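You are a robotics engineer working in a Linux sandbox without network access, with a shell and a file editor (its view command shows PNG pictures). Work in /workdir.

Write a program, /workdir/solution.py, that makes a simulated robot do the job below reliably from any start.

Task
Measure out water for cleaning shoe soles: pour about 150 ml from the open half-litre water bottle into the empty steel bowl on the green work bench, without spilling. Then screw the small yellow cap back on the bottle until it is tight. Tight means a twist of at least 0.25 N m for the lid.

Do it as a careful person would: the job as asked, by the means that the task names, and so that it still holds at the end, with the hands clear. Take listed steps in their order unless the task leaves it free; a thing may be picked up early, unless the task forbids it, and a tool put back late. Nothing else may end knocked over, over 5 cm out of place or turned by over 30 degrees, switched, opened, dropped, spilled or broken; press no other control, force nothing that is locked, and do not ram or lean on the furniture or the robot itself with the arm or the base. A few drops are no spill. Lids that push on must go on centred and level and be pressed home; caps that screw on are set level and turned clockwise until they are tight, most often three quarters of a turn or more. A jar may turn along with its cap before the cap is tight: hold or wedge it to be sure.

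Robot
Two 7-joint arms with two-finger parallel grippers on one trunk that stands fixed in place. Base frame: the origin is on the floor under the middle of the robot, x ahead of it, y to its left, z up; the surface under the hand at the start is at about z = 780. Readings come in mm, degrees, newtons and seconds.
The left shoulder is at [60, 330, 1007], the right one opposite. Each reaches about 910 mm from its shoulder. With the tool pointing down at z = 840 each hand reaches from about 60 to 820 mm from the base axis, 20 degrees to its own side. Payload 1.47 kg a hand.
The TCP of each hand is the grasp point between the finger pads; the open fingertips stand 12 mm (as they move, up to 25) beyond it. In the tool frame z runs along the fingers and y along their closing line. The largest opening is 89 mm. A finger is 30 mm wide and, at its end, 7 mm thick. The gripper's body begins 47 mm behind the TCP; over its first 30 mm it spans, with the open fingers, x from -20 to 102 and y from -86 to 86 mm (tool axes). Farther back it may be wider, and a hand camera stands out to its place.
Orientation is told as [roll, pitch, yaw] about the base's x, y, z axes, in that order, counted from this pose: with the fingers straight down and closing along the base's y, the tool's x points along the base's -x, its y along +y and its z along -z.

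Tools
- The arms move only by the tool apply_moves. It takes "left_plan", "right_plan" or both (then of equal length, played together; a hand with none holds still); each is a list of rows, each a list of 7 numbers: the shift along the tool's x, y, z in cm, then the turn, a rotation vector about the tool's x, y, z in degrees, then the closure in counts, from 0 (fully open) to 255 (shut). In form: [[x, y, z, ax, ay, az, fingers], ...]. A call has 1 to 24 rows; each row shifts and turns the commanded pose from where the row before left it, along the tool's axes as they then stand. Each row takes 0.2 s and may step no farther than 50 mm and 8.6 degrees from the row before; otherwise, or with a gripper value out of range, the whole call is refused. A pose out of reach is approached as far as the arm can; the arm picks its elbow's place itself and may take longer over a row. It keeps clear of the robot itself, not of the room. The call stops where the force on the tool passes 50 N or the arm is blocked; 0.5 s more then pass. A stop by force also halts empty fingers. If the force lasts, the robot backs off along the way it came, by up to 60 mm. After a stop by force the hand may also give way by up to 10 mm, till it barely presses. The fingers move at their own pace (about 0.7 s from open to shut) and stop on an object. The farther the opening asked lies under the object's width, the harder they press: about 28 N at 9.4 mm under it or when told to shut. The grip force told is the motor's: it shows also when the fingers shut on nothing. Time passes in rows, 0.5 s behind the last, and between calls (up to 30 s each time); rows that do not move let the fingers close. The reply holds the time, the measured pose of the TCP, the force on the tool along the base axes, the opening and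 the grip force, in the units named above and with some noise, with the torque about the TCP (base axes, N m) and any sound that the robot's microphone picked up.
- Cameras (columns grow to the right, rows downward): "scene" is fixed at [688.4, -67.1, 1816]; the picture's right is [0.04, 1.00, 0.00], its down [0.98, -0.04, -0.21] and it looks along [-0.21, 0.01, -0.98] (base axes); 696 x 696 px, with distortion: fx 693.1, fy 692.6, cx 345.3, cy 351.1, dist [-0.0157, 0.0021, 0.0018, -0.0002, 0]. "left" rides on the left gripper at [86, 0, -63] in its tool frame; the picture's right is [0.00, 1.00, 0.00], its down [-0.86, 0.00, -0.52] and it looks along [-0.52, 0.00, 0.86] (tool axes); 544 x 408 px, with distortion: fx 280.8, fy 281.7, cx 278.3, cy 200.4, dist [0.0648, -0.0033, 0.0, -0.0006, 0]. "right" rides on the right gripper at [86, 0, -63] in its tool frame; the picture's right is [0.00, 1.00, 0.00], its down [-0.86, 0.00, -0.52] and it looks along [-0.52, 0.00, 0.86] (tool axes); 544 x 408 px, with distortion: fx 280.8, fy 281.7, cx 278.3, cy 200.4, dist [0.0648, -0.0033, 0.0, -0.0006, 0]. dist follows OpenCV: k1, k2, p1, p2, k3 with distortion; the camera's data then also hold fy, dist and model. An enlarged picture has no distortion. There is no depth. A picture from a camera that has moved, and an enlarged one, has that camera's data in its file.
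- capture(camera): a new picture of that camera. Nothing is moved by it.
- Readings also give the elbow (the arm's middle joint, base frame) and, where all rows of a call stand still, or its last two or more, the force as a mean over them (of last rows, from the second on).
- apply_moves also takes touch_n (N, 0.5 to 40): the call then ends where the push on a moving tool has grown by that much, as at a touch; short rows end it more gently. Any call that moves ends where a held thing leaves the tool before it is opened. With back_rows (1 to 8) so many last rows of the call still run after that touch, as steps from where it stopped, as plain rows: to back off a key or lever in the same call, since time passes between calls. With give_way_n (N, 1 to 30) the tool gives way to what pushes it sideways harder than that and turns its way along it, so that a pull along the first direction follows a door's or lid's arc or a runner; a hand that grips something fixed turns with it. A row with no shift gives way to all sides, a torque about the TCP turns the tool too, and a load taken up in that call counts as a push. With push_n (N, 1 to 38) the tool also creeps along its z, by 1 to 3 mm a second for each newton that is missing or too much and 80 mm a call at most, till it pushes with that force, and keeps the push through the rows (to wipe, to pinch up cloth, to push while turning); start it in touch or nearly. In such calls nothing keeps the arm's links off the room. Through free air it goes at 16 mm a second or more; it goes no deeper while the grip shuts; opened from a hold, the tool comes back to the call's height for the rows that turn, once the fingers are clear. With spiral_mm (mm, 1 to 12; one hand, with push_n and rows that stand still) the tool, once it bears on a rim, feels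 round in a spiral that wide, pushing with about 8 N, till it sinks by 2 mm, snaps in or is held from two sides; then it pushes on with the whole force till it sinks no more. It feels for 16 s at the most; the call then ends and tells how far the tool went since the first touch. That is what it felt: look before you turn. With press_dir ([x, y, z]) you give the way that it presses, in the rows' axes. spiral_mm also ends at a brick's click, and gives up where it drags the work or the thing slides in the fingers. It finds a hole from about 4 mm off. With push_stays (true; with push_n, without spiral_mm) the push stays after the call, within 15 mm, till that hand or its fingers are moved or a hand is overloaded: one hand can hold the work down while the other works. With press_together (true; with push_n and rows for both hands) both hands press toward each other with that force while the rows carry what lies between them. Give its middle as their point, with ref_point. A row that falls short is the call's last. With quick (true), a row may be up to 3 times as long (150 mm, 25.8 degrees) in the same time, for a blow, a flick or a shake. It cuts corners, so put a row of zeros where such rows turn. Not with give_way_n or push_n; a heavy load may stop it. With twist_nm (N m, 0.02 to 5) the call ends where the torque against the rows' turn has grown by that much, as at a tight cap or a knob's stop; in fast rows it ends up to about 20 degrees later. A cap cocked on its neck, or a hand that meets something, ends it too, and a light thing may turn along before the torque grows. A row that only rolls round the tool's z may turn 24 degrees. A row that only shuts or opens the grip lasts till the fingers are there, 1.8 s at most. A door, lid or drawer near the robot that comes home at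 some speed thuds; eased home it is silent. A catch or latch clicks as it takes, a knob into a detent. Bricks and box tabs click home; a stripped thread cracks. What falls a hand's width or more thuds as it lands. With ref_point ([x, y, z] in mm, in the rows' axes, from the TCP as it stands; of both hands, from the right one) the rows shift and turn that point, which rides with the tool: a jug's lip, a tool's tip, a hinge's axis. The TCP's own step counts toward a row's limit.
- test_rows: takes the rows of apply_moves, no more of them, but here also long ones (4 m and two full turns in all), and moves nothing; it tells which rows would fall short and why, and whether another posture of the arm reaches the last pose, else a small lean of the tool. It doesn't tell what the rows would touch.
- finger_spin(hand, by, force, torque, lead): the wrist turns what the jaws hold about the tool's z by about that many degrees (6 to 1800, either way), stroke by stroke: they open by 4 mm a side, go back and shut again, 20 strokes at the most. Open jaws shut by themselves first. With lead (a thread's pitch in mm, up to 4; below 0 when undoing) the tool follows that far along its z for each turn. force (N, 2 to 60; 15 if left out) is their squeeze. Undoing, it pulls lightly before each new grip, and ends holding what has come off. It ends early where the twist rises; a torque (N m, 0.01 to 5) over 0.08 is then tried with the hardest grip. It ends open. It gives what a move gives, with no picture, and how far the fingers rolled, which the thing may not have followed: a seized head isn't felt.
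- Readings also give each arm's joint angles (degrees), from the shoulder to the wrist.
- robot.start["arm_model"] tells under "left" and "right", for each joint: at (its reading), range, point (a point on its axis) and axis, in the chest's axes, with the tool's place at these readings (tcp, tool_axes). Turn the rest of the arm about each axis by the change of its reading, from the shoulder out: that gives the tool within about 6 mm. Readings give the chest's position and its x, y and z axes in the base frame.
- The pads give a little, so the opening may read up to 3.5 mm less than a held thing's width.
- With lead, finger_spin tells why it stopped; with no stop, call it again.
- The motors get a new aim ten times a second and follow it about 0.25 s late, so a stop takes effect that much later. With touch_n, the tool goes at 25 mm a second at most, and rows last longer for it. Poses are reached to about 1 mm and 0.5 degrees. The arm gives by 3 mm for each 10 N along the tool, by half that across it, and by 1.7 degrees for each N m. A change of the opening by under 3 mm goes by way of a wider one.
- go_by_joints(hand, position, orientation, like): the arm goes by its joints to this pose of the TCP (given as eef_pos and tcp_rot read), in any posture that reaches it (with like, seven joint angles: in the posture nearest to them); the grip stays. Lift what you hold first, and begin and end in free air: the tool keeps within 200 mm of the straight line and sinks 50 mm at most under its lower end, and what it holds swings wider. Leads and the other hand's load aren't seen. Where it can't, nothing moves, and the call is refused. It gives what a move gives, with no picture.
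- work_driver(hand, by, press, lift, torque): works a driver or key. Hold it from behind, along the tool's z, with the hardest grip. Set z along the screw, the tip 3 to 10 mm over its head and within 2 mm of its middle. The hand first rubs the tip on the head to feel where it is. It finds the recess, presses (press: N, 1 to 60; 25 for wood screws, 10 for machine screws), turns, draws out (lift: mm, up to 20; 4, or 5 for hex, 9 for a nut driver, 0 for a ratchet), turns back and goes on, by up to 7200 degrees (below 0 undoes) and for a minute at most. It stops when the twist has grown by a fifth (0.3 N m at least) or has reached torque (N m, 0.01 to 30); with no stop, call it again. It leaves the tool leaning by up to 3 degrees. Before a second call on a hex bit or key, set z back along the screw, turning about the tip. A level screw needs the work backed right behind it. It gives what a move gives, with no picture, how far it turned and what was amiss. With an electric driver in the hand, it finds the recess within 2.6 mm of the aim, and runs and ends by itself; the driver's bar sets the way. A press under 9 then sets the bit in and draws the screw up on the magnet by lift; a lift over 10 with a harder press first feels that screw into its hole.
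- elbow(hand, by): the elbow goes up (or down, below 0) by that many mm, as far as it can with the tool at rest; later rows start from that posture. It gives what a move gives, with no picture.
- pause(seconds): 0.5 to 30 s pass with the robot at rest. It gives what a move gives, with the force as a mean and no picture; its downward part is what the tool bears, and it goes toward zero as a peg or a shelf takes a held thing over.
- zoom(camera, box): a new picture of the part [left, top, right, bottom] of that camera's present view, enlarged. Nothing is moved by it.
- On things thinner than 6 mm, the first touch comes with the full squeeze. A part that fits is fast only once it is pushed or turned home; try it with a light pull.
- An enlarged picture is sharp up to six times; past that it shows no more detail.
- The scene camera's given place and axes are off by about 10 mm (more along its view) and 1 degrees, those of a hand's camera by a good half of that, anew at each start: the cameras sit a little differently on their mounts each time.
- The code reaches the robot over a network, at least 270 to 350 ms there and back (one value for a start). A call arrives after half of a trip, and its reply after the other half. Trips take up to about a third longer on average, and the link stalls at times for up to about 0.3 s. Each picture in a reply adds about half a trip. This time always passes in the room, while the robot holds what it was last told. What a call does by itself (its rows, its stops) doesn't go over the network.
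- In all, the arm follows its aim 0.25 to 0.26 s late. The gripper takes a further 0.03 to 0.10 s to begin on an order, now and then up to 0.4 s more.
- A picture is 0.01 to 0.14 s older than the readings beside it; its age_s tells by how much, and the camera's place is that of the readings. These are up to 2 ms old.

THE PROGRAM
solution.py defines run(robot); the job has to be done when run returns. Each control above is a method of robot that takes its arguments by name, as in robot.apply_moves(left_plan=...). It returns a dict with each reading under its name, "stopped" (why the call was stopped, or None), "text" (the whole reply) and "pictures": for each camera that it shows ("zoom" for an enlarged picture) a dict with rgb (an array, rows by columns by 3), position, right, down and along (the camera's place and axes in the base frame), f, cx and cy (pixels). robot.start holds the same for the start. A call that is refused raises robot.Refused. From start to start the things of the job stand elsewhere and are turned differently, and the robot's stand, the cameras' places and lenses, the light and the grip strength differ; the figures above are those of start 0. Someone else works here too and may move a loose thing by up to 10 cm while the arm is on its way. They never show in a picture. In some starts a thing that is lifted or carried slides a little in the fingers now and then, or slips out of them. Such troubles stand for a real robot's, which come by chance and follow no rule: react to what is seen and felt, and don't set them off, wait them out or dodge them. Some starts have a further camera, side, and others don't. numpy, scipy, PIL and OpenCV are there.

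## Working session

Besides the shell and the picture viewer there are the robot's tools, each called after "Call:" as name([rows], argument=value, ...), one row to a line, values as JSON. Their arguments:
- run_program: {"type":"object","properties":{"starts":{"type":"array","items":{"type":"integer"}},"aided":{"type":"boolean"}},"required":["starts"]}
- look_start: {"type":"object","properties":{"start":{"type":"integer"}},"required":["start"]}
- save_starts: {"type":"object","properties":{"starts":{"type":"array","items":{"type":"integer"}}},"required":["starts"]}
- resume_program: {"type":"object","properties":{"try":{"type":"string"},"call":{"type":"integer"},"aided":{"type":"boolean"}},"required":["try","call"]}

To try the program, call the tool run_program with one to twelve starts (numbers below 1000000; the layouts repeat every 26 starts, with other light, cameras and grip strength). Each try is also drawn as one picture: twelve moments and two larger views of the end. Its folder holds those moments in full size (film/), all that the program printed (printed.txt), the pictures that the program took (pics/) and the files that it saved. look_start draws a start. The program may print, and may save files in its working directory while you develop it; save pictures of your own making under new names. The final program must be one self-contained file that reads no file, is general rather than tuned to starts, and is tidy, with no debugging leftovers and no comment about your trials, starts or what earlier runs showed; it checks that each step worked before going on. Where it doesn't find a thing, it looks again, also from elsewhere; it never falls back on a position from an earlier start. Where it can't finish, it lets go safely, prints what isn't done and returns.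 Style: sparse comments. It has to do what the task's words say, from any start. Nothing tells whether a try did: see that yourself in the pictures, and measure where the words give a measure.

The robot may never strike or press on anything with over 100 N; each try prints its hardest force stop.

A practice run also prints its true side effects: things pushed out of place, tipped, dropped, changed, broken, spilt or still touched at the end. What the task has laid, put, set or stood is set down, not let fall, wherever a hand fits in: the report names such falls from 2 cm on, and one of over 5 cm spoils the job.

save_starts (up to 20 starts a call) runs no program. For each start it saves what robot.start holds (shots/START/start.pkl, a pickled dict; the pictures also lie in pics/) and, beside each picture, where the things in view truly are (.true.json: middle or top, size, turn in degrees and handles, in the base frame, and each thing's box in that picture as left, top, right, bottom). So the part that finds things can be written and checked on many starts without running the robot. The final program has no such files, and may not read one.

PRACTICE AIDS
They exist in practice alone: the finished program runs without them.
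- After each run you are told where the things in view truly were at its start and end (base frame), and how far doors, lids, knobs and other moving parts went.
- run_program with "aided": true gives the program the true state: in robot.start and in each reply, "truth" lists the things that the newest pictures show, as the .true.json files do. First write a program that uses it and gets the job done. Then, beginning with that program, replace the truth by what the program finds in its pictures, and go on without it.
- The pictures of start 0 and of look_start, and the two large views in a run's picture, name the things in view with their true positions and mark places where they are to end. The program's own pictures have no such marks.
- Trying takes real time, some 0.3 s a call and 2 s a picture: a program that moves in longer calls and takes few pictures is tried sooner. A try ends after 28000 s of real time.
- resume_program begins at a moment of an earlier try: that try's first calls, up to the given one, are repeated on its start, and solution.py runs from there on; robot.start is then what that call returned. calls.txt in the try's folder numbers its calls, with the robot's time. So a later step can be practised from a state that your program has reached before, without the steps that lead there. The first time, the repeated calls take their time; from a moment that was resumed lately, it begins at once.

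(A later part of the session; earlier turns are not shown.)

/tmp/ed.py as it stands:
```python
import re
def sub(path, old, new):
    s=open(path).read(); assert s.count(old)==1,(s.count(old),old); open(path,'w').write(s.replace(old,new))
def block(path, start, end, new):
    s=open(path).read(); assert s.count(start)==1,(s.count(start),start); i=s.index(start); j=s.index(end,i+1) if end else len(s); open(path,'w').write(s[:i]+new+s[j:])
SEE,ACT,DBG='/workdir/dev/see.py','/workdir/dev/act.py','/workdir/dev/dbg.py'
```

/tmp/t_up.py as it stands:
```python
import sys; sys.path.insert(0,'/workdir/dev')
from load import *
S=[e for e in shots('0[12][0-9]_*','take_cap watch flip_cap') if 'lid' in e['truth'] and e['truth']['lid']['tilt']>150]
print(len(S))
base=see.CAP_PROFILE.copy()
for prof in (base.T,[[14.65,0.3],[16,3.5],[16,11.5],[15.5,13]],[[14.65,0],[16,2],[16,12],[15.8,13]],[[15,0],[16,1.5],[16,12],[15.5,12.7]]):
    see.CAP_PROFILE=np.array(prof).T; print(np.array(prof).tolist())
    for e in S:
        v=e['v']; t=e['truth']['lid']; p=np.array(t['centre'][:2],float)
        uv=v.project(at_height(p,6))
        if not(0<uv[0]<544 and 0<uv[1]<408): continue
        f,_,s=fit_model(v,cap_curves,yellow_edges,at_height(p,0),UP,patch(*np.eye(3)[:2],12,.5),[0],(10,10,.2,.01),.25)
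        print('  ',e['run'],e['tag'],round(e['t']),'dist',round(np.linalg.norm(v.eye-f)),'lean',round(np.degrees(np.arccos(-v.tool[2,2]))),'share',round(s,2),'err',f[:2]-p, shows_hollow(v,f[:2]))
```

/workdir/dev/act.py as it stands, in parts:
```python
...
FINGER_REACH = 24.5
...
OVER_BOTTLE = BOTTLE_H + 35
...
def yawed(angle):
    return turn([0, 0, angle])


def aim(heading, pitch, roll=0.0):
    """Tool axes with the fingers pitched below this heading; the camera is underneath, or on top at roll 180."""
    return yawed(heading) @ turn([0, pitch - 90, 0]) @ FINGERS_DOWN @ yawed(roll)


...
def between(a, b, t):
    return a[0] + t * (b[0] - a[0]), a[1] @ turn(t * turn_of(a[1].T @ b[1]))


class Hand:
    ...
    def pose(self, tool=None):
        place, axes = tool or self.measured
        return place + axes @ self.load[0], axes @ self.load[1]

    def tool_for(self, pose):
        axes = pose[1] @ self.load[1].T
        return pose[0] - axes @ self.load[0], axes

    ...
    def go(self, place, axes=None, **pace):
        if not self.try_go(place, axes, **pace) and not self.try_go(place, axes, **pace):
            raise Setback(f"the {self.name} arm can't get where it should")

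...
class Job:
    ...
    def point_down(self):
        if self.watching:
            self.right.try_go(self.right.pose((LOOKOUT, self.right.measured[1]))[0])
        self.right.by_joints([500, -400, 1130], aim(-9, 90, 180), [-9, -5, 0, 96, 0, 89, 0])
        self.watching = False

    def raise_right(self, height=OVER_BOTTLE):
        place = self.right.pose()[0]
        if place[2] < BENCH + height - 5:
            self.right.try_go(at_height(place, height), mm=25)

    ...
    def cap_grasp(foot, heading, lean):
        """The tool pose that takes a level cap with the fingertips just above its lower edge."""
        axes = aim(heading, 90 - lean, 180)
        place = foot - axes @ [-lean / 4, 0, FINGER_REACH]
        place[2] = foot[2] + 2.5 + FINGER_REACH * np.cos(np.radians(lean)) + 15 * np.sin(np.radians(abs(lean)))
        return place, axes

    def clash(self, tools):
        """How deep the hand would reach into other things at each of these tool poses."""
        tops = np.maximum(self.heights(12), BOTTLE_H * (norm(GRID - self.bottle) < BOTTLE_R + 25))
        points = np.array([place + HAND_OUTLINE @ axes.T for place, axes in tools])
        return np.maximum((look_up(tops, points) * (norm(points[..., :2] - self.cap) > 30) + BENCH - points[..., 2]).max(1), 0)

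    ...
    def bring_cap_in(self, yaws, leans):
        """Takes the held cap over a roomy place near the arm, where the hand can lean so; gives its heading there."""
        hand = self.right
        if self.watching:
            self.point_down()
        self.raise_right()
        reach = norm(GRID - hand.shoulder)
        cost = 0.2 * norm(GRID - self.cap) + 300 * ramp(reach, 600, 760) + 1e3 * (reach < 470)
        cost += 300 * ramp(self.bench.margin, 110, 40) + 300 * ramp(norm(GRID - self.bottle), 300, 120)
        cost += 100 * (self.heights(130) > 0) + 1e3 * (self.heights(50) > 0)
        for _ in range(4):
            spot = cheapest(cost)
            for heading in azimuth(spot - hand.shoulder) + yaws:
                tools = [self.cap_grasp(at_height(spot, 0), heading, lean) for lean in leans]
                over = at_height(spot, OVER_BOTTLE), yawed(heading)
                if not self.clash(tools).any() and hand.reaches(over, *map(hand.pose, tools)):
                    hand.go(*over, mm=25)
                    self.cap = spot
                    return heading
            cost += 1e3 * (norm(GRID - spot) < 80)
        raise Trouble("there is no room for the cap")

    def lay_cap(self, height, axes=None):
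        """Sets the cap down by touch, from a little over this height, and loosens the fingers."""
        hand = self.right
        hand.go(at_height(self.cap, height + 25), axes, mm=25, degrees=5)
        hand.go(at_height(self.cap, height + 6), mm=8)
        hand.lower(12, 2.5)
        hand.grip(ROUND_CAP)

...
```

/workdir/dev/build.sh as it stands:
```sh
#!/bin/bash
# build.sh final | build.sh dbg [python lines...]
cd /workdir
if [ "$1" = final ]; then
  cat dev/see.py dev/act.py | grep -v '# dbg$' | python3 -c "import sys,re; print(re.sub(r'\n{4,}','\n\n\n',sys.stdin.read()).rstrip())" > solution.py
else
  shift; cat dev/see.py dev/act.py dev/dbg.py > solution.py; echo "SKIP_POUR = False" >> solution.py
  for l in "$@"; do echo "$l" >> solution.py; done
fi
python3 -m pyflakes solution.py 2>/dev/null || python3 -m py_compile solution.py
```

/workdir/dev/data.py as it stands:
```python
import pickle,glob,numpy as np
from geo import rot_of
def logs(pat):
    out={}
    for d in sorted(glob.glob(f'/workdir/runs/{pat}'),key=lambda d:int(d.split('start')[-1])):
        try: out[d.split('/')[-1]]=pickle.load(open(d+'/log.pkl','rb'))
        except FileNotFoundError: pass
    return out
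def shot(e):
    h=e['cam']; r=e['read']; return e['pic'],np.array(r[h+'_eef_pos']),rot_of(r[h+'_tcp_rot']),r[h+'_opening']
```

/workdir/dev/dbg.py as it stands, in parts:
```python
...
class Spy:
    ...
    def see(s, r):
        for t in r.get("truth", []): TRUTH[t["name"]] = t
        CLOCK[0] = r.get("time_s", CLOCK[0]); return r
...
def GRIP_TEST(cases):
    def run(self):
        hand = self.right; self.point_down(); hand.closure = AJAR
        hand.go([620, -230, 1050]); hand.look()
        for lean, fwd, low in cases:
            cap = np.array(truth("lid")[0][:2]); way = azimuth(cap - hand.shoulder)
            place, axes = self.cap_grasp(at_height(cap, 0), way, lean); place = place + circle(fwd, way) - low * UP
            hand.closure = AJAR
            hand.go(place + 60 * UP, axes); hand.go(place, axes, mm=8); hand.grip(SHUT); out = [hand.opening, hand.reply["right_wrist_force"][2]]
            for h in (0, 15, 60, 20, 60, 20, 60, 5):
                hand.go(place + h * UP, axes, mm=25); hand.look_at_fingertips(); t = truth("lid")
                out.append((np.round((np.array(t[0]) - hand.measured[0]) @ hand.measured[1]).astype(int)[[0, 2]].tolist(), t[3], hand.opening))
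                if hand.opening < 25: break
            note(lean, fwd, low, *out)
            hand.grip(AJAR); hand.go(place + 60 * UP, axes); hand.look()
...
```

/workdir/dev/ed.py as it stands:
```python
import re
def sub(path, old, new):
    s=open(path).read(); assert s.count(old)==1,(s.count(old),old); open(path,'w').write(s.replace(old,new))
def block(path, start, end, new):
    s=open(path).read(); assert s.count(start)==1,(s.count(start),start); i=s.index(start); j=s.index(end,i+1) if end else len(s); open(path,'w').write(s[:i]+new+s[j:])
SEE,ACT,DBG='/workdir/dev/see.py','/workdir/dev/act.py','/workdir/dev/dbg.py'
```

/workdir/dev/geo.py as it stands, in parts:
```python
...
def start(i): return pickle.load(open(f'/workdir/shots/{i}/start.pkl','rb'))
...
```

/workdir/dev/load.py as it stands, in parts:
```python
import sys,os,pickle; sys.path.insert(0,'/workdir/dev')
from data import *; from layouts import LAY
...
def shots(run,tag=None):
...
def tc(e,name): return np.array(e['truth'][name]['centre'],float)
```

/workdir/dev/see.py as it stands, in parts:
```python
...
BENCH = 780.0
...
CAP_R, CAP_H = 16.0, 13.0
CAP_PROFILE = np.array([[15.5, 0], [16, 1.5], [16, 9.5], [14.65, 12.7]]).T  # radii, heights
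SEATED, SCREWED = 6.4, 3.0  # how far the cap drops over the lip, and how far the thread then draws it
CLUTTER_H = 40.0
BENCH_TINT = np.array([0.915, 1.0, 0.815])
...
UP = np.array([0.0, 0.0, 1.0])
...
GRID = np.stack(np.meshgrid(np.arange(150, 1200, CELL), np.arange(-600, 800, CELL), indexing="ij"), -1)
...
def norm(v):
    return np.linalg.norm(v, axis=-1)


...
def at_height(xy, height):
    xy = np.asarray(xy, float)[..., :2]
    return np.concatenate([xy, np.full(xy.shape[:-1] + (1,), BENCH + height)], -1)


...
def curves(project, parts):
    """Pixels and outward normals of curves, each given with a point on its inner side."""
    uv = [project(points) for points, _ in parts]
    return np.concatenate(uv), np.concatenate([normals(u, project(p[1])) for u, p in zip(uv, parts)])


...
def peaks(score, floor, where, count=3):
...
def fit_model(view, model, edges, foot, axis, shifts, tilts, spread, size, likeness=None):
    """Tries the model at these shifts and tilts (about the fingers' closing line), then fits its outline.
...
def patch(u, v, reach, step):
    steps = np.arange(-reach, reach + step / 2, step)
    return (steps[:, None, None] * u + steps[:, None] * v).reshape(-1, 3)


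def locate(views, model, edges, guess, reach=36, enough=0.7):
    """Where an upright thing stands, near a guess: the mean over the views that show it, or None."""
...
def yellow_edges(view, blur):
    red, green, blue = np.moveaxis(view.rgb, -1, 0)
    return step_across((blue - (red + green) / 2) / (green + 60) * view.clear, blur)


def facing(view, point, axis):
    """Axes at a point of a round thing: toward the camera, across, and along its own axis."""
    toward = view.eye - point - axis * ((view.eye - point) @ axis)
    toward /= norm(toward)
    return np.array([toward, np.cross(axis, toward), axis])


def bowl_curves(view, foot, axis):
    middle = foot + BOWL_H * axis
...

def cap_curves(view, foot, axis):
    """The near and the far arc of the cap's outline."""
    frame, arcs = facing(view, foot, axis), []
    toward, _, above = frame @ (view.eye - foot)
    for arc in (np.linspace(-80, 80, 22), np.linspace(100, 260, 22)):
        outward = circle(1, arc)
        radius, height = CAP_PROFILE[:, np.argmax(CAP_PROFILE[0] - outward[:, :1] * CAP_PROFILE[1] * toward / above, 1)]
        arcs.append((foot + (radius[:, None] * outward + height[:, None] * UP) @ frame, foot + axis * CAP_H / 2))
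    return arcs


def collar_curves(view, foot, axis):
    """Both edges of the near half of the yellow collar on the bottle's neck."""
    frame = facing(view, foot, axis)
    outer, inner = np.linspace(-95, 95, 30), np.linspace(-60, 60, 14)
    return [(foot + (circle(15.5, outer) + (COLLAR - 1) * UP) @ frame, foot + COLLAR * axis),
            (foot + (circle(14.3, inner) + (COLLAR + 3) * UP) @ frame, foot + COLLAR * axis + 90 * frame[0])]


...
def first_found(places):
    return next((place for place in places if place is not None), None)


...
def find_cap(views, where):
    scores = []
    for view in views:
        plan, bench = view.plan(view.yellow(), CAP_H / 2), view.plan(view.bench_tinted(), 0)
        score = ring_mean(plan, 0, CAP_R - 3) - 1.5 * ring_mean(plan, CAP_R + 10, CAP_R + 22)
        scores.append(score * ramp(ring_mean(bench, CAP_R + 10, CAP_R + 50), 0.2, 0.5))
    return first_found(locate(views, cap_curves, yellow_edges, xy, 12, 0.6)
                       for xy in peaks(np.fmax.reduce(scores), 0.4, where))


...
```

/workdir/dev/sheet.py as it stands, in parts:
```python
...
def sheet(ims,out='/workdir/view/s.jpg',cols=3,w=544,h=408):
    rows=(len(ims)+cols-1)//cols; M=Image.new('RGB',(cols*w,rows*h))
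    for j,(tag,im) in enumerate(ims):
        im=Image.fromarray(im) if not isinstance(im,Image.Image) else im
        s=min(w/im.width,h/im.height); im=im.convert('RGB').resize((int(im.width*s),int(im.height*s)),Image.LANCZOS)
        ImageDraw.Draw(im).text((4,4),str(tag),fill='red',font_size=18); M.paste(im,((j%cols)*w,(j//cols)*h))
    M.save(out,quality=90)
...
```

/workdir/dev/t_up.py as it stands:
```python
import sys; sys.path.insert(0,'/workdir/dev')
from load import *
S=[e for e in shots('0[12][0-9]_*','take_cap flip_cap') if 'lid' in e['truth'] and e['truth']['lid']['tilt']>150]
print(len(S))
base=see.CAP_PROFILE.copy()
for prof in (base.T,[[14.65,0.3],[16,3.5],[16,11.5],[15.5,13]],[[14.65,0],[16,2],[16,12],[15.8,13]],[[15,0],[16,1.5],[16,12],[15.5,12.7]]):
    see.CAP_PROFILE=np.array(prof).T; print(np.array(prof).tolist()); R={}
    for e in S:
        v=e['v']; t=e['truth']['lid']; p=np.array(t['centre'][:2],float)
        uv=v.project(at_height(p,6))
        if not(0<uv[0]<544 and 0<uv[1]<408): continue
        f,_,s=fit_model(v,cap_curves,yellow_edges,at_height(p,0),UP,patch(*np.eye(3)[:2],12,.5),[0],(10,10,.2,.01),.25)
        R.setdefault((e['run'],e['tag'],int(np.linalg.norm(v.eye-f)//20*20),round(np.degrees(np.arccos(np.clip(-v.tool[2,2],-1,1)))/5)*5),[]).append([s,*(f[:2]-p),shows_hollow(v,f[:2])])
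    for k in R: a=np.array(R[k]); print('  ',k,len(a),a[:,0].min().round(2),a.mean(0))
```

View /workdir/view/s.jpg

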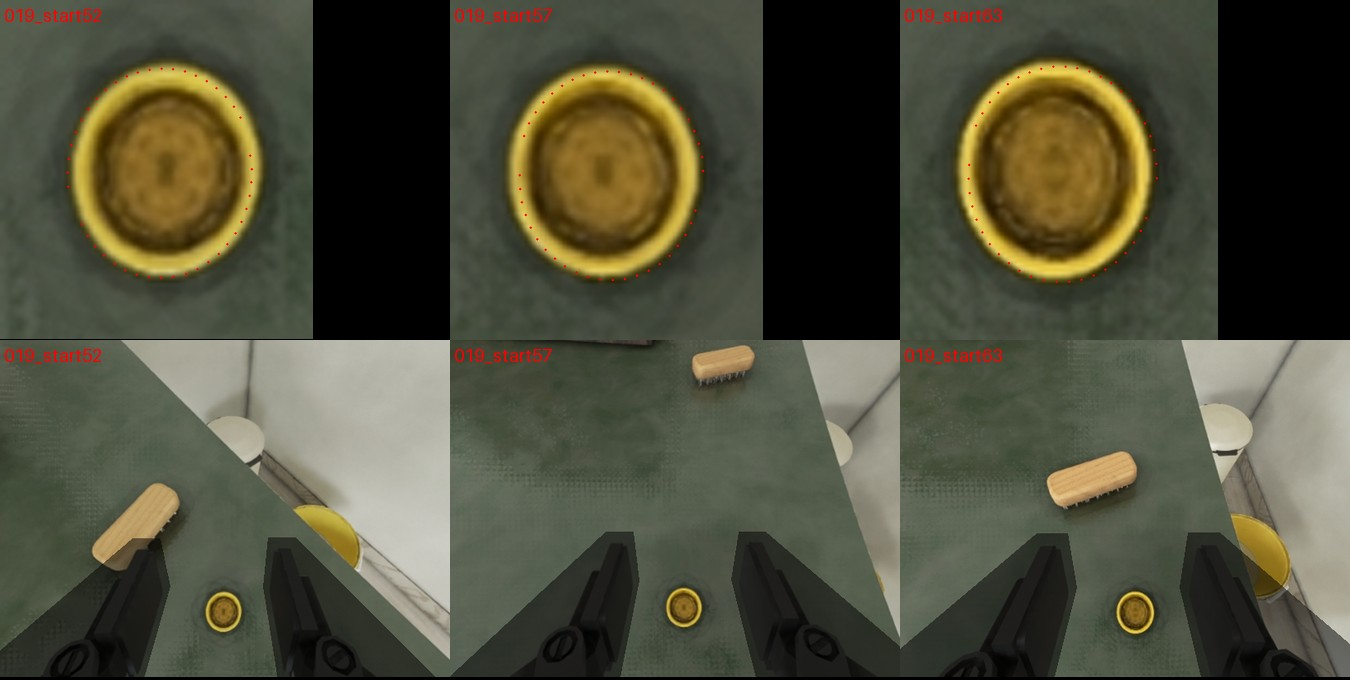

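```bash
cd /workdir && python3 - <<'E'
import sys; sys.path.insert(0,'dev')
from ed import *
sub(SEE,'''    toward = view.eye - point - axis * ((view.eye - point) @ axis)
    toward /= norm(toward)
''','''    toward = view.eye - point
    if norm(np.cross(toward, axis)) < 0.12 * norm(toward):
        toward = view.axes[:, 1]
    toward = toward - axis * (toward @ axis)
    toward /= norm(toward)
''')
E
python3 dev/t_up.py | head -20
```

```text
26
[[15.5, 0.0], [16.0, 1.5], [16.0, 9.5], [14.65, 12.7]]
   ('016_start57', 'take_cap', 220, 0) 1 0.98 [ 0.98 -0.31  0.02  1.  ]
   ('016_start57', 'take_cap', 140, 0) 1 0.91 [ 0.91 -2.   -0.54  1.  ]
   ('016_start57', 'take_cap', 120, 0) 1 0.86 [ 0.86 -1.88 -0.29  1.  ]
   ('019_start52', 'flip_cap', 120, 30) 1 0.8 [ 0.8  -0.49  0.28  1.  ]
   ('019_start52', 'take_cap', 200, 0) 1 0.98 [ 0.98 -0.13 -0.03  1.  ]
   ('019_start52', 'take_cap', 240, 60) 7 0.5 [ 0.55  0.44 -0.12  1.  ]
   ('019_start57', 'take_cap', 240, 60) 6 0.52 [ 0.55 -0.16  0.09  1.  ]
   ('019_start63', 'take_cap', 220, 60) 8 0.48 [0.49 0.31 0.22 1.  ]
[[14.65, 0.3], [16.0, 3.5], [16.0, 11.5], [15.5, 13.0]]
   ('016_start57', 'take_cap', 220, 0) 1 1.0 [1.   0.44 0.39 1.  ]
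   ('016_start57', 'take_cap', 140, 0) 1 0.95 [ 0.95 -0.92 -0.24  1.  ]
   ('016_start57', 'take_cap', 120, 0) 1 0.98 [ 0.98 -0.77  0.06  1.  ]
   ('019_start52', 'flip_cap', 120, 30) 1 0.84 [ 0.84 -0.83  1.87  1.  ]
   ('019_start52', 'take_cap', 200, 0) 1 1.0 [ 1.    0.79 -0.41  1.  ]
   ('019_start52', 'take_cap', 240, 60) 7 0.57 [0.58 0.55 0.16 1.  ]
   ('019_start57', 'take_cap', 240, 60) 6 0.57 [ 0.59 -0.2   0.07  1.  ]
   ('019_start63', 'take_cap', 220, 60) 8 0.48 [0.51 0.31 0.41 1.  ]
[[14.65, 0.0], [16.0, 2.0], [16.0, 12.0], [15.8, 13.0]]
```

```bash
cd /workdir && cat > /tmp/v.py <<'E'
import sys; sys.path.insert(0,'/workdir/dev')
from load import *
np.set_printoptions(precision=1)
see.CAP_PROFILE=np.array([[14.65,0.3],[16,3.5],[16,11.5],[15.5,13]]).T
for r in ('019_start52','019_start57','019_start63'):
    e=[e for e in shots(r,'take_cap') if e['truth']['lid']['tilt']>150 and e['v'].tool[2,2]>-.7][-1]
    v=e['v']; p=tc(e,'lid')[:2]
    f,_,s=fit_model(v,cap_curves,yellow_edges,at_height(p,0),UP,patch(*np.eye(3)[:2],12,.5),[0],(10,10,.2,.01),.25)
    uv,n=curves(v.project,cap_curves(v,f,UP)); t=np.arange(-4,4.01,.1)
    st=yellow_edges(v,1)(uv[:,None]+t[:,None]*n[:,None],n[:,None])
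    print(r,f,v.eye-f,t[np.nan_to_num(st).argmax(1)][::2],t[np.nan_to_num(st).argmax(1)].mean(), e['truth']['lid'])
E
python3 /tmp/v.py
```

```text
019_start52 [ 530.8 -298.5  780. ] [-20.5   6.6 244.5] [ 0.6  0.5 -0.2 -0.1  0.  -0.1  0.3  1.3  1.9  2.2  2.6  2.8  2.8  2.8  2.5  2.6  2.3  1.7  0.9  0.3  0.2  0. ] 1.2431818181818228 {'name': 'lid', 'centre': [530.0, -299.0, 786.0], 'size': [32.0, 32.0, 13.0], 'yaw': 112.0, 'tilt': 180, 'foot_top_z': [780.0, 793.0]}
019_start57 [ 631.7 -290.4  780. ] [-22.2   2.1 245.4] [ 3.2  2.8  1.6  1.1  0.3 -0.1 -0.3 -0.3 -0.2  0.   0.9  0.8  0.7  0.9  1.2  1.9  1.9  2.3  2.5  2.9  2.7  2.7] 1.3045454545454591 {'name': 'lid', 'centre': [632.0, -290.0, 786.0], 'size': [32.0, 32.0, 13.0], 'yaw': -38.0, 'tilt': 180, 'foot_top_z': [780.0, 793.0]}
019_start63 [ 698.5 -367.3  780. ] [-18.    5.8 233.3] [ 3.   2.8  2.2  1.2  0.6  0.2 -0.1 -0.2 -0.4  0.   0.3 -0.1  0.5  0.8  1.4  1.7  2.3  2.8  3.1  3.3  3.2  3.2] 1.4318181818181865 {'name': 'lid', 'centre': [698.0, -367.0, 786.0], 'size': [32.0, 32.0, 13.0], 'yaw': 9.0, 'tilt': 180, 'foot_top_z': [780.0, 793.0]}
```

```bash
cd /workdir && python3 - <<'E'
import sys; sys.path.insert(0,'dev')
from ed import *
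sub(SEE,'''# radii, heights
''','''# radii, heights
UPTURNED_PROFILE = np.array([[15, 0], [16.8, 3], [16.8, 13]]).T
''')
sub(SEE,'''def cap_curves(view, foot, axis):''','''def cap_curves(view, foot, axis, profile=CAP_PROFILE):''')
sub(SEE,'''        radius, height = CAP_PROFILE[:, np.argmax(CAP_PROFILE[0] - outward[:, :1] * CAP_PROFILE[1] * toward / above, 1)]
''','''        radius, height = profile[:, np.argmax(profile[0] - outward[:, :1] * profile[1] * toward / above, 1)]
''')
sub(SEE,'''def collar_curves(view''','''def upturned_cap_curves(view, foot, axis):
    return cap_curves(view, foot, axis, UPTURNED_PROFILE)


def collar_curves(view''')
sub(SEE,'''    return first_found(locate(views, cap_curves, yellow_edges, xy, 12, 0.6)
                       for xy in peaks(np.fmax.reduce(scores), 0.4, where))
''','''    return first_found(locate(views, model, yellow_edges, xy, 12, 0.6)
                       for xy in peaks(np.fmax.reduce(scores), 0.4, where)
                       for model in (cap_curves, upturned_cap_curves))
''')
block(ACT,'''        axes = aim(heading, 90 - lean, 180)
        place = foot - axes''','''    def clash(''','''        axes, slant = aim(heading, 90 - lean, 180), np.radians(abs(lean))
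        place = foot - axes @ [-lean / 4, 0, FINGER_REACH - 4.4 * slant]
        place[2] = foot[2] + 2.5 - 1.4 * slant + FINGER_REACH * np.cos(slant) + 15 * np.sin(slant)
        return place, axes

''')
sub(ACT,'''            self.point_down()
        self.raise_right()
        reach = norm(GRID - hand.shoulder)''','''            self.point_down()
        reach = norm(GRID - hand.shoulder)''')
sub(ACT,'''                    hand.go(*over, mm=25)
                    self.cap = spot
                    return heading
''','''                    self.pass_cap(spot, heading)
                    return heading
''')
sub(ACT,'''    def lay_cap(self''','''    def pass_cap(self, spot, heading):
        """Takes the held cap over a place, no higher than the things on the way ask."""
        hand = self.right
        place, axes = hand.pose()
        for height in np.maximum((25, 80, OVER_BOTTLE), place[2] - BENCH):
            ends = (at_height(place, height - 15), axes), (at_height(spot, height - 15), yawed(heading))
            if not self.clash([hand.tool_for(between(*ends, t)) for t in np.linspace(0, 1, 20)]).any():
                break
        self.raise_right(height)
        hand.go(at_height(spot, height), yawed(heading), mm=25)
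        self.cap = spot

    def lay_cap(self''')
E
cat > dev/t_up.py <<'E'
import sys; sys.path.insert(0,'/workdir/dev')
from load import *
S=[e for e in shots('0[12][0-9]_*','take_cap flip_cap') if 'lid' in e['truth'] and e['truth']['lid']['tilt']>150]
for e in S[:12]+S[-3:]:
    v=e['v']; p=tc(e,'lid')[:2]; see.DBG.clear()
    f=find_cap([v],norm(GRID-p)<130); print(e['run'],e['tag'],None if f is None else f-p,see.DBG)
E
python3 dev/t_up.py; dev/build.sh dbg "FLIP_TEST()"
```

```text
016_start57 take_cap [-0.31  0.02] [0.98]
016_start57 take_cap [-2.   -0.54] [0.91]
016_start57 take_cap [-1.88 -0.29] [0.86]
019_start52 flip_cap [-0.4   0.39] [0.77]
019_start52 take_cap [-0.13 -0.03] [0.98]
019_start52 take_cap [ 0.28 -0.61] [0.57, 1.0]
019_start52 take_cap [ 0.47 -0.59] [0.55, 1.0]
019_start52 take_cap [ 0.33 -0.61] [0.55, 1.0]
019_start52 take_cap [ 0.39 -0.6 ] [0.57, 1.0]
019_start52 take_cap [ 0.44 -0.82] [0.5, 1.0]
019_start52 take_cap [ 0.28 -0.76] [0.55, 1.0]
019_start52 take_cap [ 0.37 -0.62] [0.55, 1.0]
019_start63 take_cap [1.   0.78] [0.48, 1.0]
019_start63 take_cap [0.81 0.84] [0.48, 1.0]
019_start63 take_cap [1.19 0.77] [0.5, 1.0]
```

Call:
run_program(starts=[52,63,55], aided=true)

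```text
start 52: the program ran to its end; ended at 440 s after 241 calls; force stops 0; side effects: none; picture: runs/021_start52/film.png
truly, at the start (base frame, mm): water bottle middle [715.0, -131.0, 886.0], turned 179.0 degrees; steel water bowl middle [362.0, 180.0, 813.0], turned 24.0 degrees; right small cupboard door middle [824.0, -19.0, 1002.0], turned to 0.0 degrees (shut 0.0, open 112.0); lid middle [420.0, -180.0, 786.0], turned -90.0 degrees; left small cupboard door middle [824.0, 259.0, 1002.0], turned to 0.0 degrees (shut 0.0, open 112.0)
truly, at the end (base frame, mm): water bottle middle [550.0, 0.0, 886.0], turned 173.0 degrees; steel water bowl middle [362.0, 180.0, 813.0], turned 24.0 degrees; lid middle [531.0, -300.0, 786.0], turned -45.0 degrees; sole brush middle [646.0, -280.0, 797.0], turned -70.0 degrees; right small cupboard door middle [824.0, -19.0, 1002.0], turned to 0.0 degrees (shut 0.0, open 112.0); left small cupboard door middle [824.0, 259.0, 1002.0], turned to 0.0 degrees (shut 0.0, open 112.0)
truly, parts that move: right small cupboard door turns from 0 (shut) to 112 (open) degrees: 0 at the start, 0 to 0 on the way, 0 at the end; left small cupboard door turns from 0 (shut) to 112 (open) degrees: 0 at the start, 0 to 0 on the way, 0 at the end
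Trying again: the right hand lost its hold.
Trying again: the right hand lost its hold.
Trying again: the right arm can't get where it should.
Not done: screwing the cap on, because it found no way there; nothing moved.

start 63: the program ran to its end; ended at 278 s after 158 calls; force stops 0; side effects: bottle/cap on the floor; picture: runs/021_start63/film.png
truly, at the start (base frame, mm): water bottle middle [809.0, -50.0, 886.0], turned -109.0 degrees; steel water bowl middle [726.0, 232.0, 813.0], turned 120.0 degrees
truly, at the end (base frame, mm): water bottle middle [818.0, -12.0, 886.0], turned -107.0 degrees; steel water bowl middle [726.0, 232.0, 813.0], turned 120.0 degrees
truly, parts that move: right bench drawer slides from 0 (shut) to 330 (open) mm: 0 at the start, 0 to 0 on the way, 0 at the end; right small cupboard door turns from 0 (shut) to 112 (open) degrees: 0 at the start, 0 to 0 on the way, 0 at the end; left small cupboard door turns from 0 (shut) to 112 (open) degrees: 0 at the start, 0 to 0 on the way, 0 at the end; middle bench drawer slides from 0 (shut) to 330 (open) mm: 0 at the start, 0 to 0 on the way, 0 at the end
Trying again: the right hand lost its hold.
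Not done: screwing the cap on, because the cap is nowhere to be seen.

start 55: the program ran to its end; ended at 401 s after 197 calls; force stops 0; side effects: none; picture: runs/021_start55/film.png
truly, at the start (base frame, mm): water bottle middle [672.0, 14.0, 886.0], turned 158.0 degrees; steel water bowl middle [772.0, 251.0, 813.0], turned -71.0 degrees
truly, at the end (base frame, mm): water bottle middle [671.0, -142.0, 886.0], turned 147.0 degrees; steel water bowl middle [772.0, 251.0, 813.0], turned -71.0 degrees; lid middle [671.0, -142.0, 990.0], turned 46.0 degrees; sole brush middle [764.0, -280.0, 797.0], turned -70.0 degrees
truly, parts that move: right bench drawer slides from 0 (shut) to 330 (open) mm: 0 at the start, 0 to 0 on the way, 0 at the end; right small cupboard door turns from 0 (shut) to 112 (open) degrees: 0 at the start, 0 to 0 on the way, 0 at the end
The cap is screwed down tight.
```

```bash
cd /workdir && for s in 52 63 55; do echo == $s; grep -v -e close_in -e see_bottle -e mount runs/021_start$s/dbg.txt | cut -c1-210; done
```

```text
== 52
21 survey [-6.4 -1.2] [-4.4 -0.8] [-2.1 -3.5] [0.76, 0.84, 0.85, 0.83, 0.84, 0.84, 0.88, 1.0, 0.83, 0.59, 0.7, 0.75]
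48 search cap [ 427.1 -181.8] [ 7.1 -1.8] [1.0]
48 carry [ 714.6 -130.3  877. ] [542.   0.] 13.0 [0. 0.] 
71 set_down -0.37 [-2.4  0.8] 
87 cap 110 21.98 0 [1.5 0.6] True ([420.0, -180.0, 786.0], [780.0, 793.0], -90.0, 0) [0.93]
96 search cap [ 426.9 -181.9] [ 6.9 -1.9] [1.0]
120 cap 110 101.98 60 [-0.2  0.4] True ([420.0, -180.0, 786.0], [780.0, 793.0], -90.0, 0) [0.82]
123 cap 35 101.98 60 [-0.4  0.2] True ([420.0, -180.0, 786.0], [780.0, 793.0], -90.0, 0) [0.84]
125 cap 0 101.98 60 [ 0.  -0.2] True ([420.0, -180.0, 786.0], [780.0, 793.0], -90.0, 0) [0.8]
133 off right [-0.6  0.1  0.2] {'stopped': 'stopped in row 10 (right hand): the held thing left the tool; the commanded pose is now the measured one'} 
142 off right [-4.  -3.1 -2. ] {'right hand out of reach, approached as f': 'row 11 (row 11: the arm is stretched; short by 4.0 mm and 3.0 degrees)'} 
164 search cap [ 503.  -284.8] [ 6.  -1.8] [0.34, 0.0, 0.34, 0.0, 1.0]
174 search bottle [546.2  -0.4] [-1.8  0.6] [0.81]
207 cap 110 85.83 60 [0.  0.9] True ([497.0, -283.0, 786.0], [780.0, 793.0], -90.0, 0) [0.75]
210 cap 35 85.83 60 [-0.2  0.4] True ([497.0, -283.0, 786.0], [780.0, 793.0], -90.0, 0) [0.89]
213 cap 0 85.83 60 [-0.1  0.4] True ([497.0, -283.0, 786.0], [780.0, 793.0], -90.0, 0) [0.89]
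223 off right [ 1.7 -8.5  2.8] {'stopped': 'stopped in row 8 (right hand): the held thing left the tool; the commanded pose is now the measured one'} 
232 search cap [ 538.8 -294.7] [ 5.8 -2.7] [0.95]
241 search bottle [546.3  -0.3] [-2.7  0.7] [0.79]
273 cap 110 -36.78 60 [ 1.  -1.4] True ([533.0, -292.0, 786.0], [780.0, 793.0], -75.0, 0) [0.75]
276 cap 35 -36.78 60 [-0.  -0.7] True ([533.0, -292.0, 786.0], [780.0, 793.0], -75.0, 0) [0.98]
279 cap 0 -36.78 60 [-0.2 -0.7] True ([533.0, -292.0, 786.0], [780.0, 793.0], -75.0, 0) [1.0]
301 on side [ 538.7 -281.1  809.1] ([530.0, -299.0, 796.0], [774.0, 818.0], -26.0, 90) 
307 swung [ 521.6 -313.1  811.3] ([530.0, -299.0, 796.0], [774.0, 818.0], -26.0, 90) 
322 flipped [ 533.8 -289.2  810.6] ([530.0, -297.0, 786.0], [780.0, 793.0], -85.0, 180) 
325 off right [ -0.1   0.  -90.5] {'right hand out of reach, approached as f': 'row 8 (row 8: joint 5, 6 at its end (1 is at the shoulder); short by 6.0 mm and 0.0 degrees)'} 
326 off right [ -0.4  -0.4 -89.9] {'right hand out of reach, approached as f': 'row 1 (row 1: joint 5, 6 at its end (1 is at the shoulder); short by 5.0 mm and 0.0 degrees)'} 
336 search cap [ 535.1 -299.7] [ 5.1 -2.7] [1.0]
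345 search bottle [547.    0.2] [-2.   1.2] [0.8]
367 cap 110 3.65 0 [ 0.6 -0.2] True ([530.0, -297.0, 786.0], [780.0, 793.0], -85.0, 180) [0.98]
375 search cap [ 535.6 -296.6] [5.6 0.4] [1.0]
394 cap 110 -36.98 60 [ 0.9 -1. ] True ([530.0, -297.0, 786.0], [780.0, 793.0], -85.0, 180) [0.55, 1.0]
397 cap 35 -36.98 60 [ 0.3 -0.5] True ([530.0, -297.0, 786.0], [780.0, 793.0], -85.0, 180) [0.55, 0.93]
399 cap 0 -36.98 60 [-0.2 -0.5] True ([530.0, -297.0, 786.0], [780.0, 793.0], -85.0, 180) [0.52, 0.66]
411 off right [-3.5  1.7  0.5] {'right hand out of reach, approached as f': 'row 10 (row 10: joint 1, 6 at its end (1 is at the shoulder); short by 2.0 mm and 6.0 degrees)'} 
412 off right [-4.1  3.7  0.4] {'right hand out of reach, approached as f': 'row 2 (row 2: joint 1, 6 at its end (1 is at the shoulder); short by 2.0 mm and 6.0 degrees)'} 
415 off right [ -0.8   4.5 -36.1] {'right hand out of reach, approached as f': 'row 11 (row 11: joint 1, 6 at its end (1 is at the shoulder); short by 9.0 mm and 0.0 degrees)'} 
419 off right [ -1.1   1.1 -64.2] {'right hand out of reach, approached as f': 'row 3 (row 3: joint 1, 6 at its end (1 is at the shoulder); short by 21.0 mm and 1.0 degrees)'} 
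427 off right [  0.2  -2.8 205.9] {'right hand out of reach, approached as f': 'row 2 (row 2: joint 1, 3 at its end (1 is at the shoulder); short by 11.0 mm and 1.0 degrees)'} 
== 63
4 survey [-2.7 -4.4] [-3.3 -4.8] [ 766.7 -233.5] [0.88, 0.83, 0.81, 0.84, 1.0, 1.0, 0.71, 1.0, 1.0, 1.0, 1.0]
29 search cap [ 771.3 -222.5] [1.3 7.5] [0.73]
29 carry [808.7 -49.6 877. ] [818. -12.] 13.0 [0. 0.] 
48 set_down 0.63 [-2.1  0.4] 
66 cap 110 8.59 18 [1.2 0.7] True ([770.0, -230.0, 786.0], [780.0, 793.0], -90.0, 0) [0.89]
74 search cap [ 771.3 -223. ] [1.3 7. ] [0.7]
94 cap 110 8.55 60 [ 0.4 -0.3] True ([770.0, -230.0, 786.0], [780.0, 793.0], -90.0, 0) [0.75]
97 cap 35 8.55 60 [-0.3  0.2] True ([770.0, -230.0, 786.0], [780.0, 793.0], -90.0, 0) [0.89]
100 cap 0 8.55 60 [-0.3 -0.3] True ([770.0, -230.0, 786.0], [780.0, 793.0], -90.0, 0) [0.95]
125 on side [ 701.2 -391.7  810.3] ([701.0, -411.0, 796.0], [779.0, 813.0], -7.0, 90) 
131 swung [ 695.9 -428.3  810.8] ([701.0, -411.0, 796.0], [779.0, 813.0], -7.0, 90) 
145 flipped [ 698.5 -402.4  812.3] ([697.0, -412.0, 791.0], [780.0, 802.0], -15.0, 163) 
156 search cap [ 704.  -406.3] [7.  5.7] [0.93]
164 search bottle [817.   -7.4] [-1.   4.6] [0.81]
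187 cap 110 -6.76 0 [0.1 1.6] True ([697.0, -412.0, 791.0], [780.0, 802.0], -15.0, 163) [0.89]
195 search cap [ 704.5 -408.2] [7.5 3.8] [0.93]
216 cap 110 -6.92 60 [1.6 2.6] True ([697.0, -412.0, 791.0], [780.0, 802.0], -15.0, 163) [0.45, 1.0]
218 cap 35 -6.92 60 [0.9 2.1] True ([697.0, -412.0, 791.0], [780.0, 802.0], -15.0, 163) [0.36, 1.0]
221 cap 0 -6.92 60 [0.4 1.8] True ([697.0, -412.0, 791.0], [780.0, 802.0], -15.0, 163) [0.43, 0.7]
238 off right [-1.1 -6.5  7.3] {'stopped': 'stopped in row 8 (right hand): the held thing left the tool; the commanded pose is now the measured one', 'heard': 'thud'} 
272 search cap None None 
== 55
9 survey [-1.1 -0.7] [-2.4 -1.2] [ 717.9 -179.7] [0.87, 0.85, 0.92, 0.87, 1.0, 1.0, 0.98, 1.0, 1.0, 1.0, 1.0, 1.0]
34 search cap [ 719.7 -180.5] [-0.3 -0.5] [1.0]
34 carry [671.3  14.2 877. ] [670.  32.] 13.0 [0. 0.] 
50 set_down -0.73 [-1.6 -0.2] 
67 cap 110 12.77 6 [ 0.6 -0.1] True ([720.0, -180.0, 786.0], [780.0, 793.0], -90.0, 0) [1.0]
75 search cap [ 720.1 -180.7] [ 0.1 -0.7] [1.0]
94 cap 110 12.74 60 [-0.5 -0.1] True ([720.0, -180.0, 786.0], [780.0, 793.0], -90.0, 0) [1.0]
97 cap 35 12.74 60 [-0.6  0.3] True ([720.0, -180.0, 786.0], [780.0, 793.0], -90.0, 0) [1.0]
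100 cap 0 12.74 60 [-0.2  0.1] True ([720.0, -180.0, 786.0], [780.0, 793.0], -90.0, 0) [0.98]
126 on side [ 638.9 -344.2  809.3] ([640.0, -346.0, 786.0], [780.0, 793.0], 5.0, 180) 
132 swung [ 636.6 -379.9  810.4] ([640.0, -346.0, 786.0], [780.0, 793.0], 5.0, 180) 
136 flipped [ 636.7 -379.6  810.5] ([640.0, -346.0, 786.0], [780.0, 793.0], 5.0, 180) 
148 search cap [ 641.8 -348.9] [ 1.8 -2.9] [0.68]
156 search bottle [672.4  30.4] [-0.6 -0.6] [0.84]
191 cap 110 -1.86 60 [-0.5  0.2] True ([640.0, -346.0, 786.0], [780.0, 793.0], 5.0, 180) [0.5, 1.0]
194 cap 35 -1.86 60 [-0.3  0.3] True ([640.0, -346.0, 786.0], [780.0, 793.0], 5.0, 180) [0.5, 1.0]
197 cap 0 -1.86 60 [-0.8  0.7] True ([640.0, -346.0, 786.0], [780.0, 793.0], 5.0, 180) [0.39, 0.66]
222 on side [ 682.4 -303.1  809.3] ([676.0, -323.0, 796.0], [775.0, 816.0], 0.0, 90) 
228 swung [ 682.4 -341.   809.8] ([678.0, -323.0, 796.0], [775.0, 816.0], -1.0, 90) 
244 flipped [ 681.7 -315.6  812.1] ([682.0, -326.0, 786.0], [780.0, 793.0], -61.0, 0) 
255 search cap [ 681.  -326.7] [-1.  -0.7] [1.0]
264 search bottle [672.5  30.2] [-0.5 -0.8] [0.81]
288 cap 110 0.31 0 [ 0.7 -0.2] False ([682.0, -326.0, 786.0], [780.0, 793.0], -61.0, 0) [0.89]
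290 cap 35 0.31 0 [ 0.2 -0.4] False ([682.0, -326.0, 786.0], [780.0, 793.0], -61.0, 0) [0.95]
293 cap 0 0.31 0 [0.2 0.1] False ([682.0, -326.0, 786.0], [780.0, 793.0], -61.0, 0) [0.93]
303 carry [672.   31.8 877. ] [ 670. -140.] 13.0 [0. 0.] 
325 set_down -0.9 [-1.7  1.2] 
333 see_cap True [-0.5 -1.4 -0.4  0.1] [-0.6 -0.3 -0.8] [0.8]
333 neck [0.5 0.1] [0. 0.] [0.91]
335 see_cap True [-0.4 -1.3 -0.4  0. ] [-0.1  0.2 -1.1] [0.82]
335 neck [0.5 0.2] [-1.1  1.2] [0.77]
342 seat True 6.85 ([671.0, -142.0, 993.0], [986.0, 1000.0], -44.0, 0) 
371 off right [-0.2 -0.  -3.2] {'stopped': 'the twist at the wrist rose to the torque asked for', 'fingers rolled': 265.0, 'strokes': 4} 
371 spin 265.0 0.4 ([671.0, -142.0, 990.0], [984.0, 997.0], 48.0, 0) ([671.0, -142.0, 887.0], [780.0, 993.0], 147.0, 0) 
385 off right [-0.4 -0.1  0.7] {'stopped': 'the twist at the wrist rose to the torque asked for', 'fingers rolled': 1.0, 'strokes': 2} 
385 spin 1.0 0.4 ([671.0, -142.0, 990.0], [983.0, 997.0], 46.0, 0) ([671.0, -142.0, 887.0], [780.0, 993.0], 147.0, 0) 
385 gap 0.62 ([671.0, -142.0, 990.0], [983.0, 997.0], 46.0, 0) [0.73, 0.91]
```

```bash
cd /workdir && cat > /tmp/v.py <<'E'
import sys; sys.path.insert(0,'/workdir/dev')
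from load import *; from sheet import sheet
ims=[]
for e in shots('021_*','take_cap flip_cap'):
    v=e['v']
    if e['tag']=='flip_cap' or v.tcp[2]<820: print(e['run'],e['tag'],round(e['t']),v.tcp.round(),np.round(e['q']).astype(int))
    if e['run'].endswith('63') and 120<e['t']<222 or e['run'].endswith('55') and e['tag']=='flip_cap' and e['t']>200: ims.append((f"{e['run'][-2:]} {e['t']:.0f}",e['pic']['rgb']))
sheet(ims[:4]+ims[6:],cols=4,w=360,h=270)
E
python3 /tmp/v.py; python3 - <<'E'
import pickle
s=pickle.load(open('/workdir/shots/0/start.pkl','rb')); print([j['range'] for j in s['arm_model']['right']['joints']] if 'joints' in s['arm_model']['right'] else s['arm_model']['right'].keys())
E
```

```text
021_start52 take_cap 125 [ 423. -190.  806.] [   9   21  -16  133   64   75 -156]
021_start52 take_cap 213 [ 497. -292.  806.] [  -1   28  -21  124   68   79 -153]
021_start52 take_cap 279 [ 526. -287.  807.] [-81 -70  98 144 -66 -11 148]
021_start52 flip_cap 301 [ 538. -281.  809.] [-139  -85   97   56 -127  -93  102]
021_start52 flip_cap 307 [ 522. -313.  811.] [-161  -55  126  116  -87  -84   29]
021_start52 flip_cap 322 [ 534. -289.  811.] [-137  -85   96   61 -127  -91   99]
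021_start52 take_cap 399 [ 521. -292.  806.] [-80 -71  98 147 -60 -12 143]
021_start55 take_cap 100 [ 710. -181.  806.] [ 21  46 -10 118  -4 -44  10]
021_start55 flip_cap 126 [ 639. -344.  809.] [-34  56  62  92 -75  87 -41]
021_start55 flip_cap 132 [ 637. -380.  810.] [-71  86  82  90 -42  70 -80]
021_start55 flip_cap 136 [ 637. -380.  810.] [-71  87  82  90 -42  70 -80]
021_start55 take_cap 197 [ 630. -346.  805.] [  2  39  -4 138  -1 -57   3]
021_start55 flip_cap 222 [ 683. -303.  809.] [-20  58  52  78 -70  86 -48]
021_start55 flip_cap 228 [ 682. -341.  809.] [-57  84  78  76 -36  72 -85]
021_start55 flip_cap 244 [ 682. -315.  812.] [-21  57  52  78 -70  86 -49]
021_start55 take_cap 293 [ 682. -327.  807.] [-3 40  4 88 -3 53  2]
021_start63 take_cap 100 [ 760. -232.  806.] [ 13  50  -7 108  -5 -39   9]
021_start63 flip_cap 125 [ 701. -392.  810.] [-25  62  53  70 -72  88 -50]
021_start63 flip_cap 131 [ 696. -429.  810.] [-60  86  80  67 -37  75 -86]
021_start63 flip_cap 145 [ 698. -403.  812.] [-26  61  52  71 -72  88 -51]
021_start63 take_cap 221 [ 687. -408.  807.] [ -7  43   0 126  -1 -49   0]
dict_keys(['at', 'range', 'point', 'axis', 'slides', 'tcp', 'tool_axes'])
```

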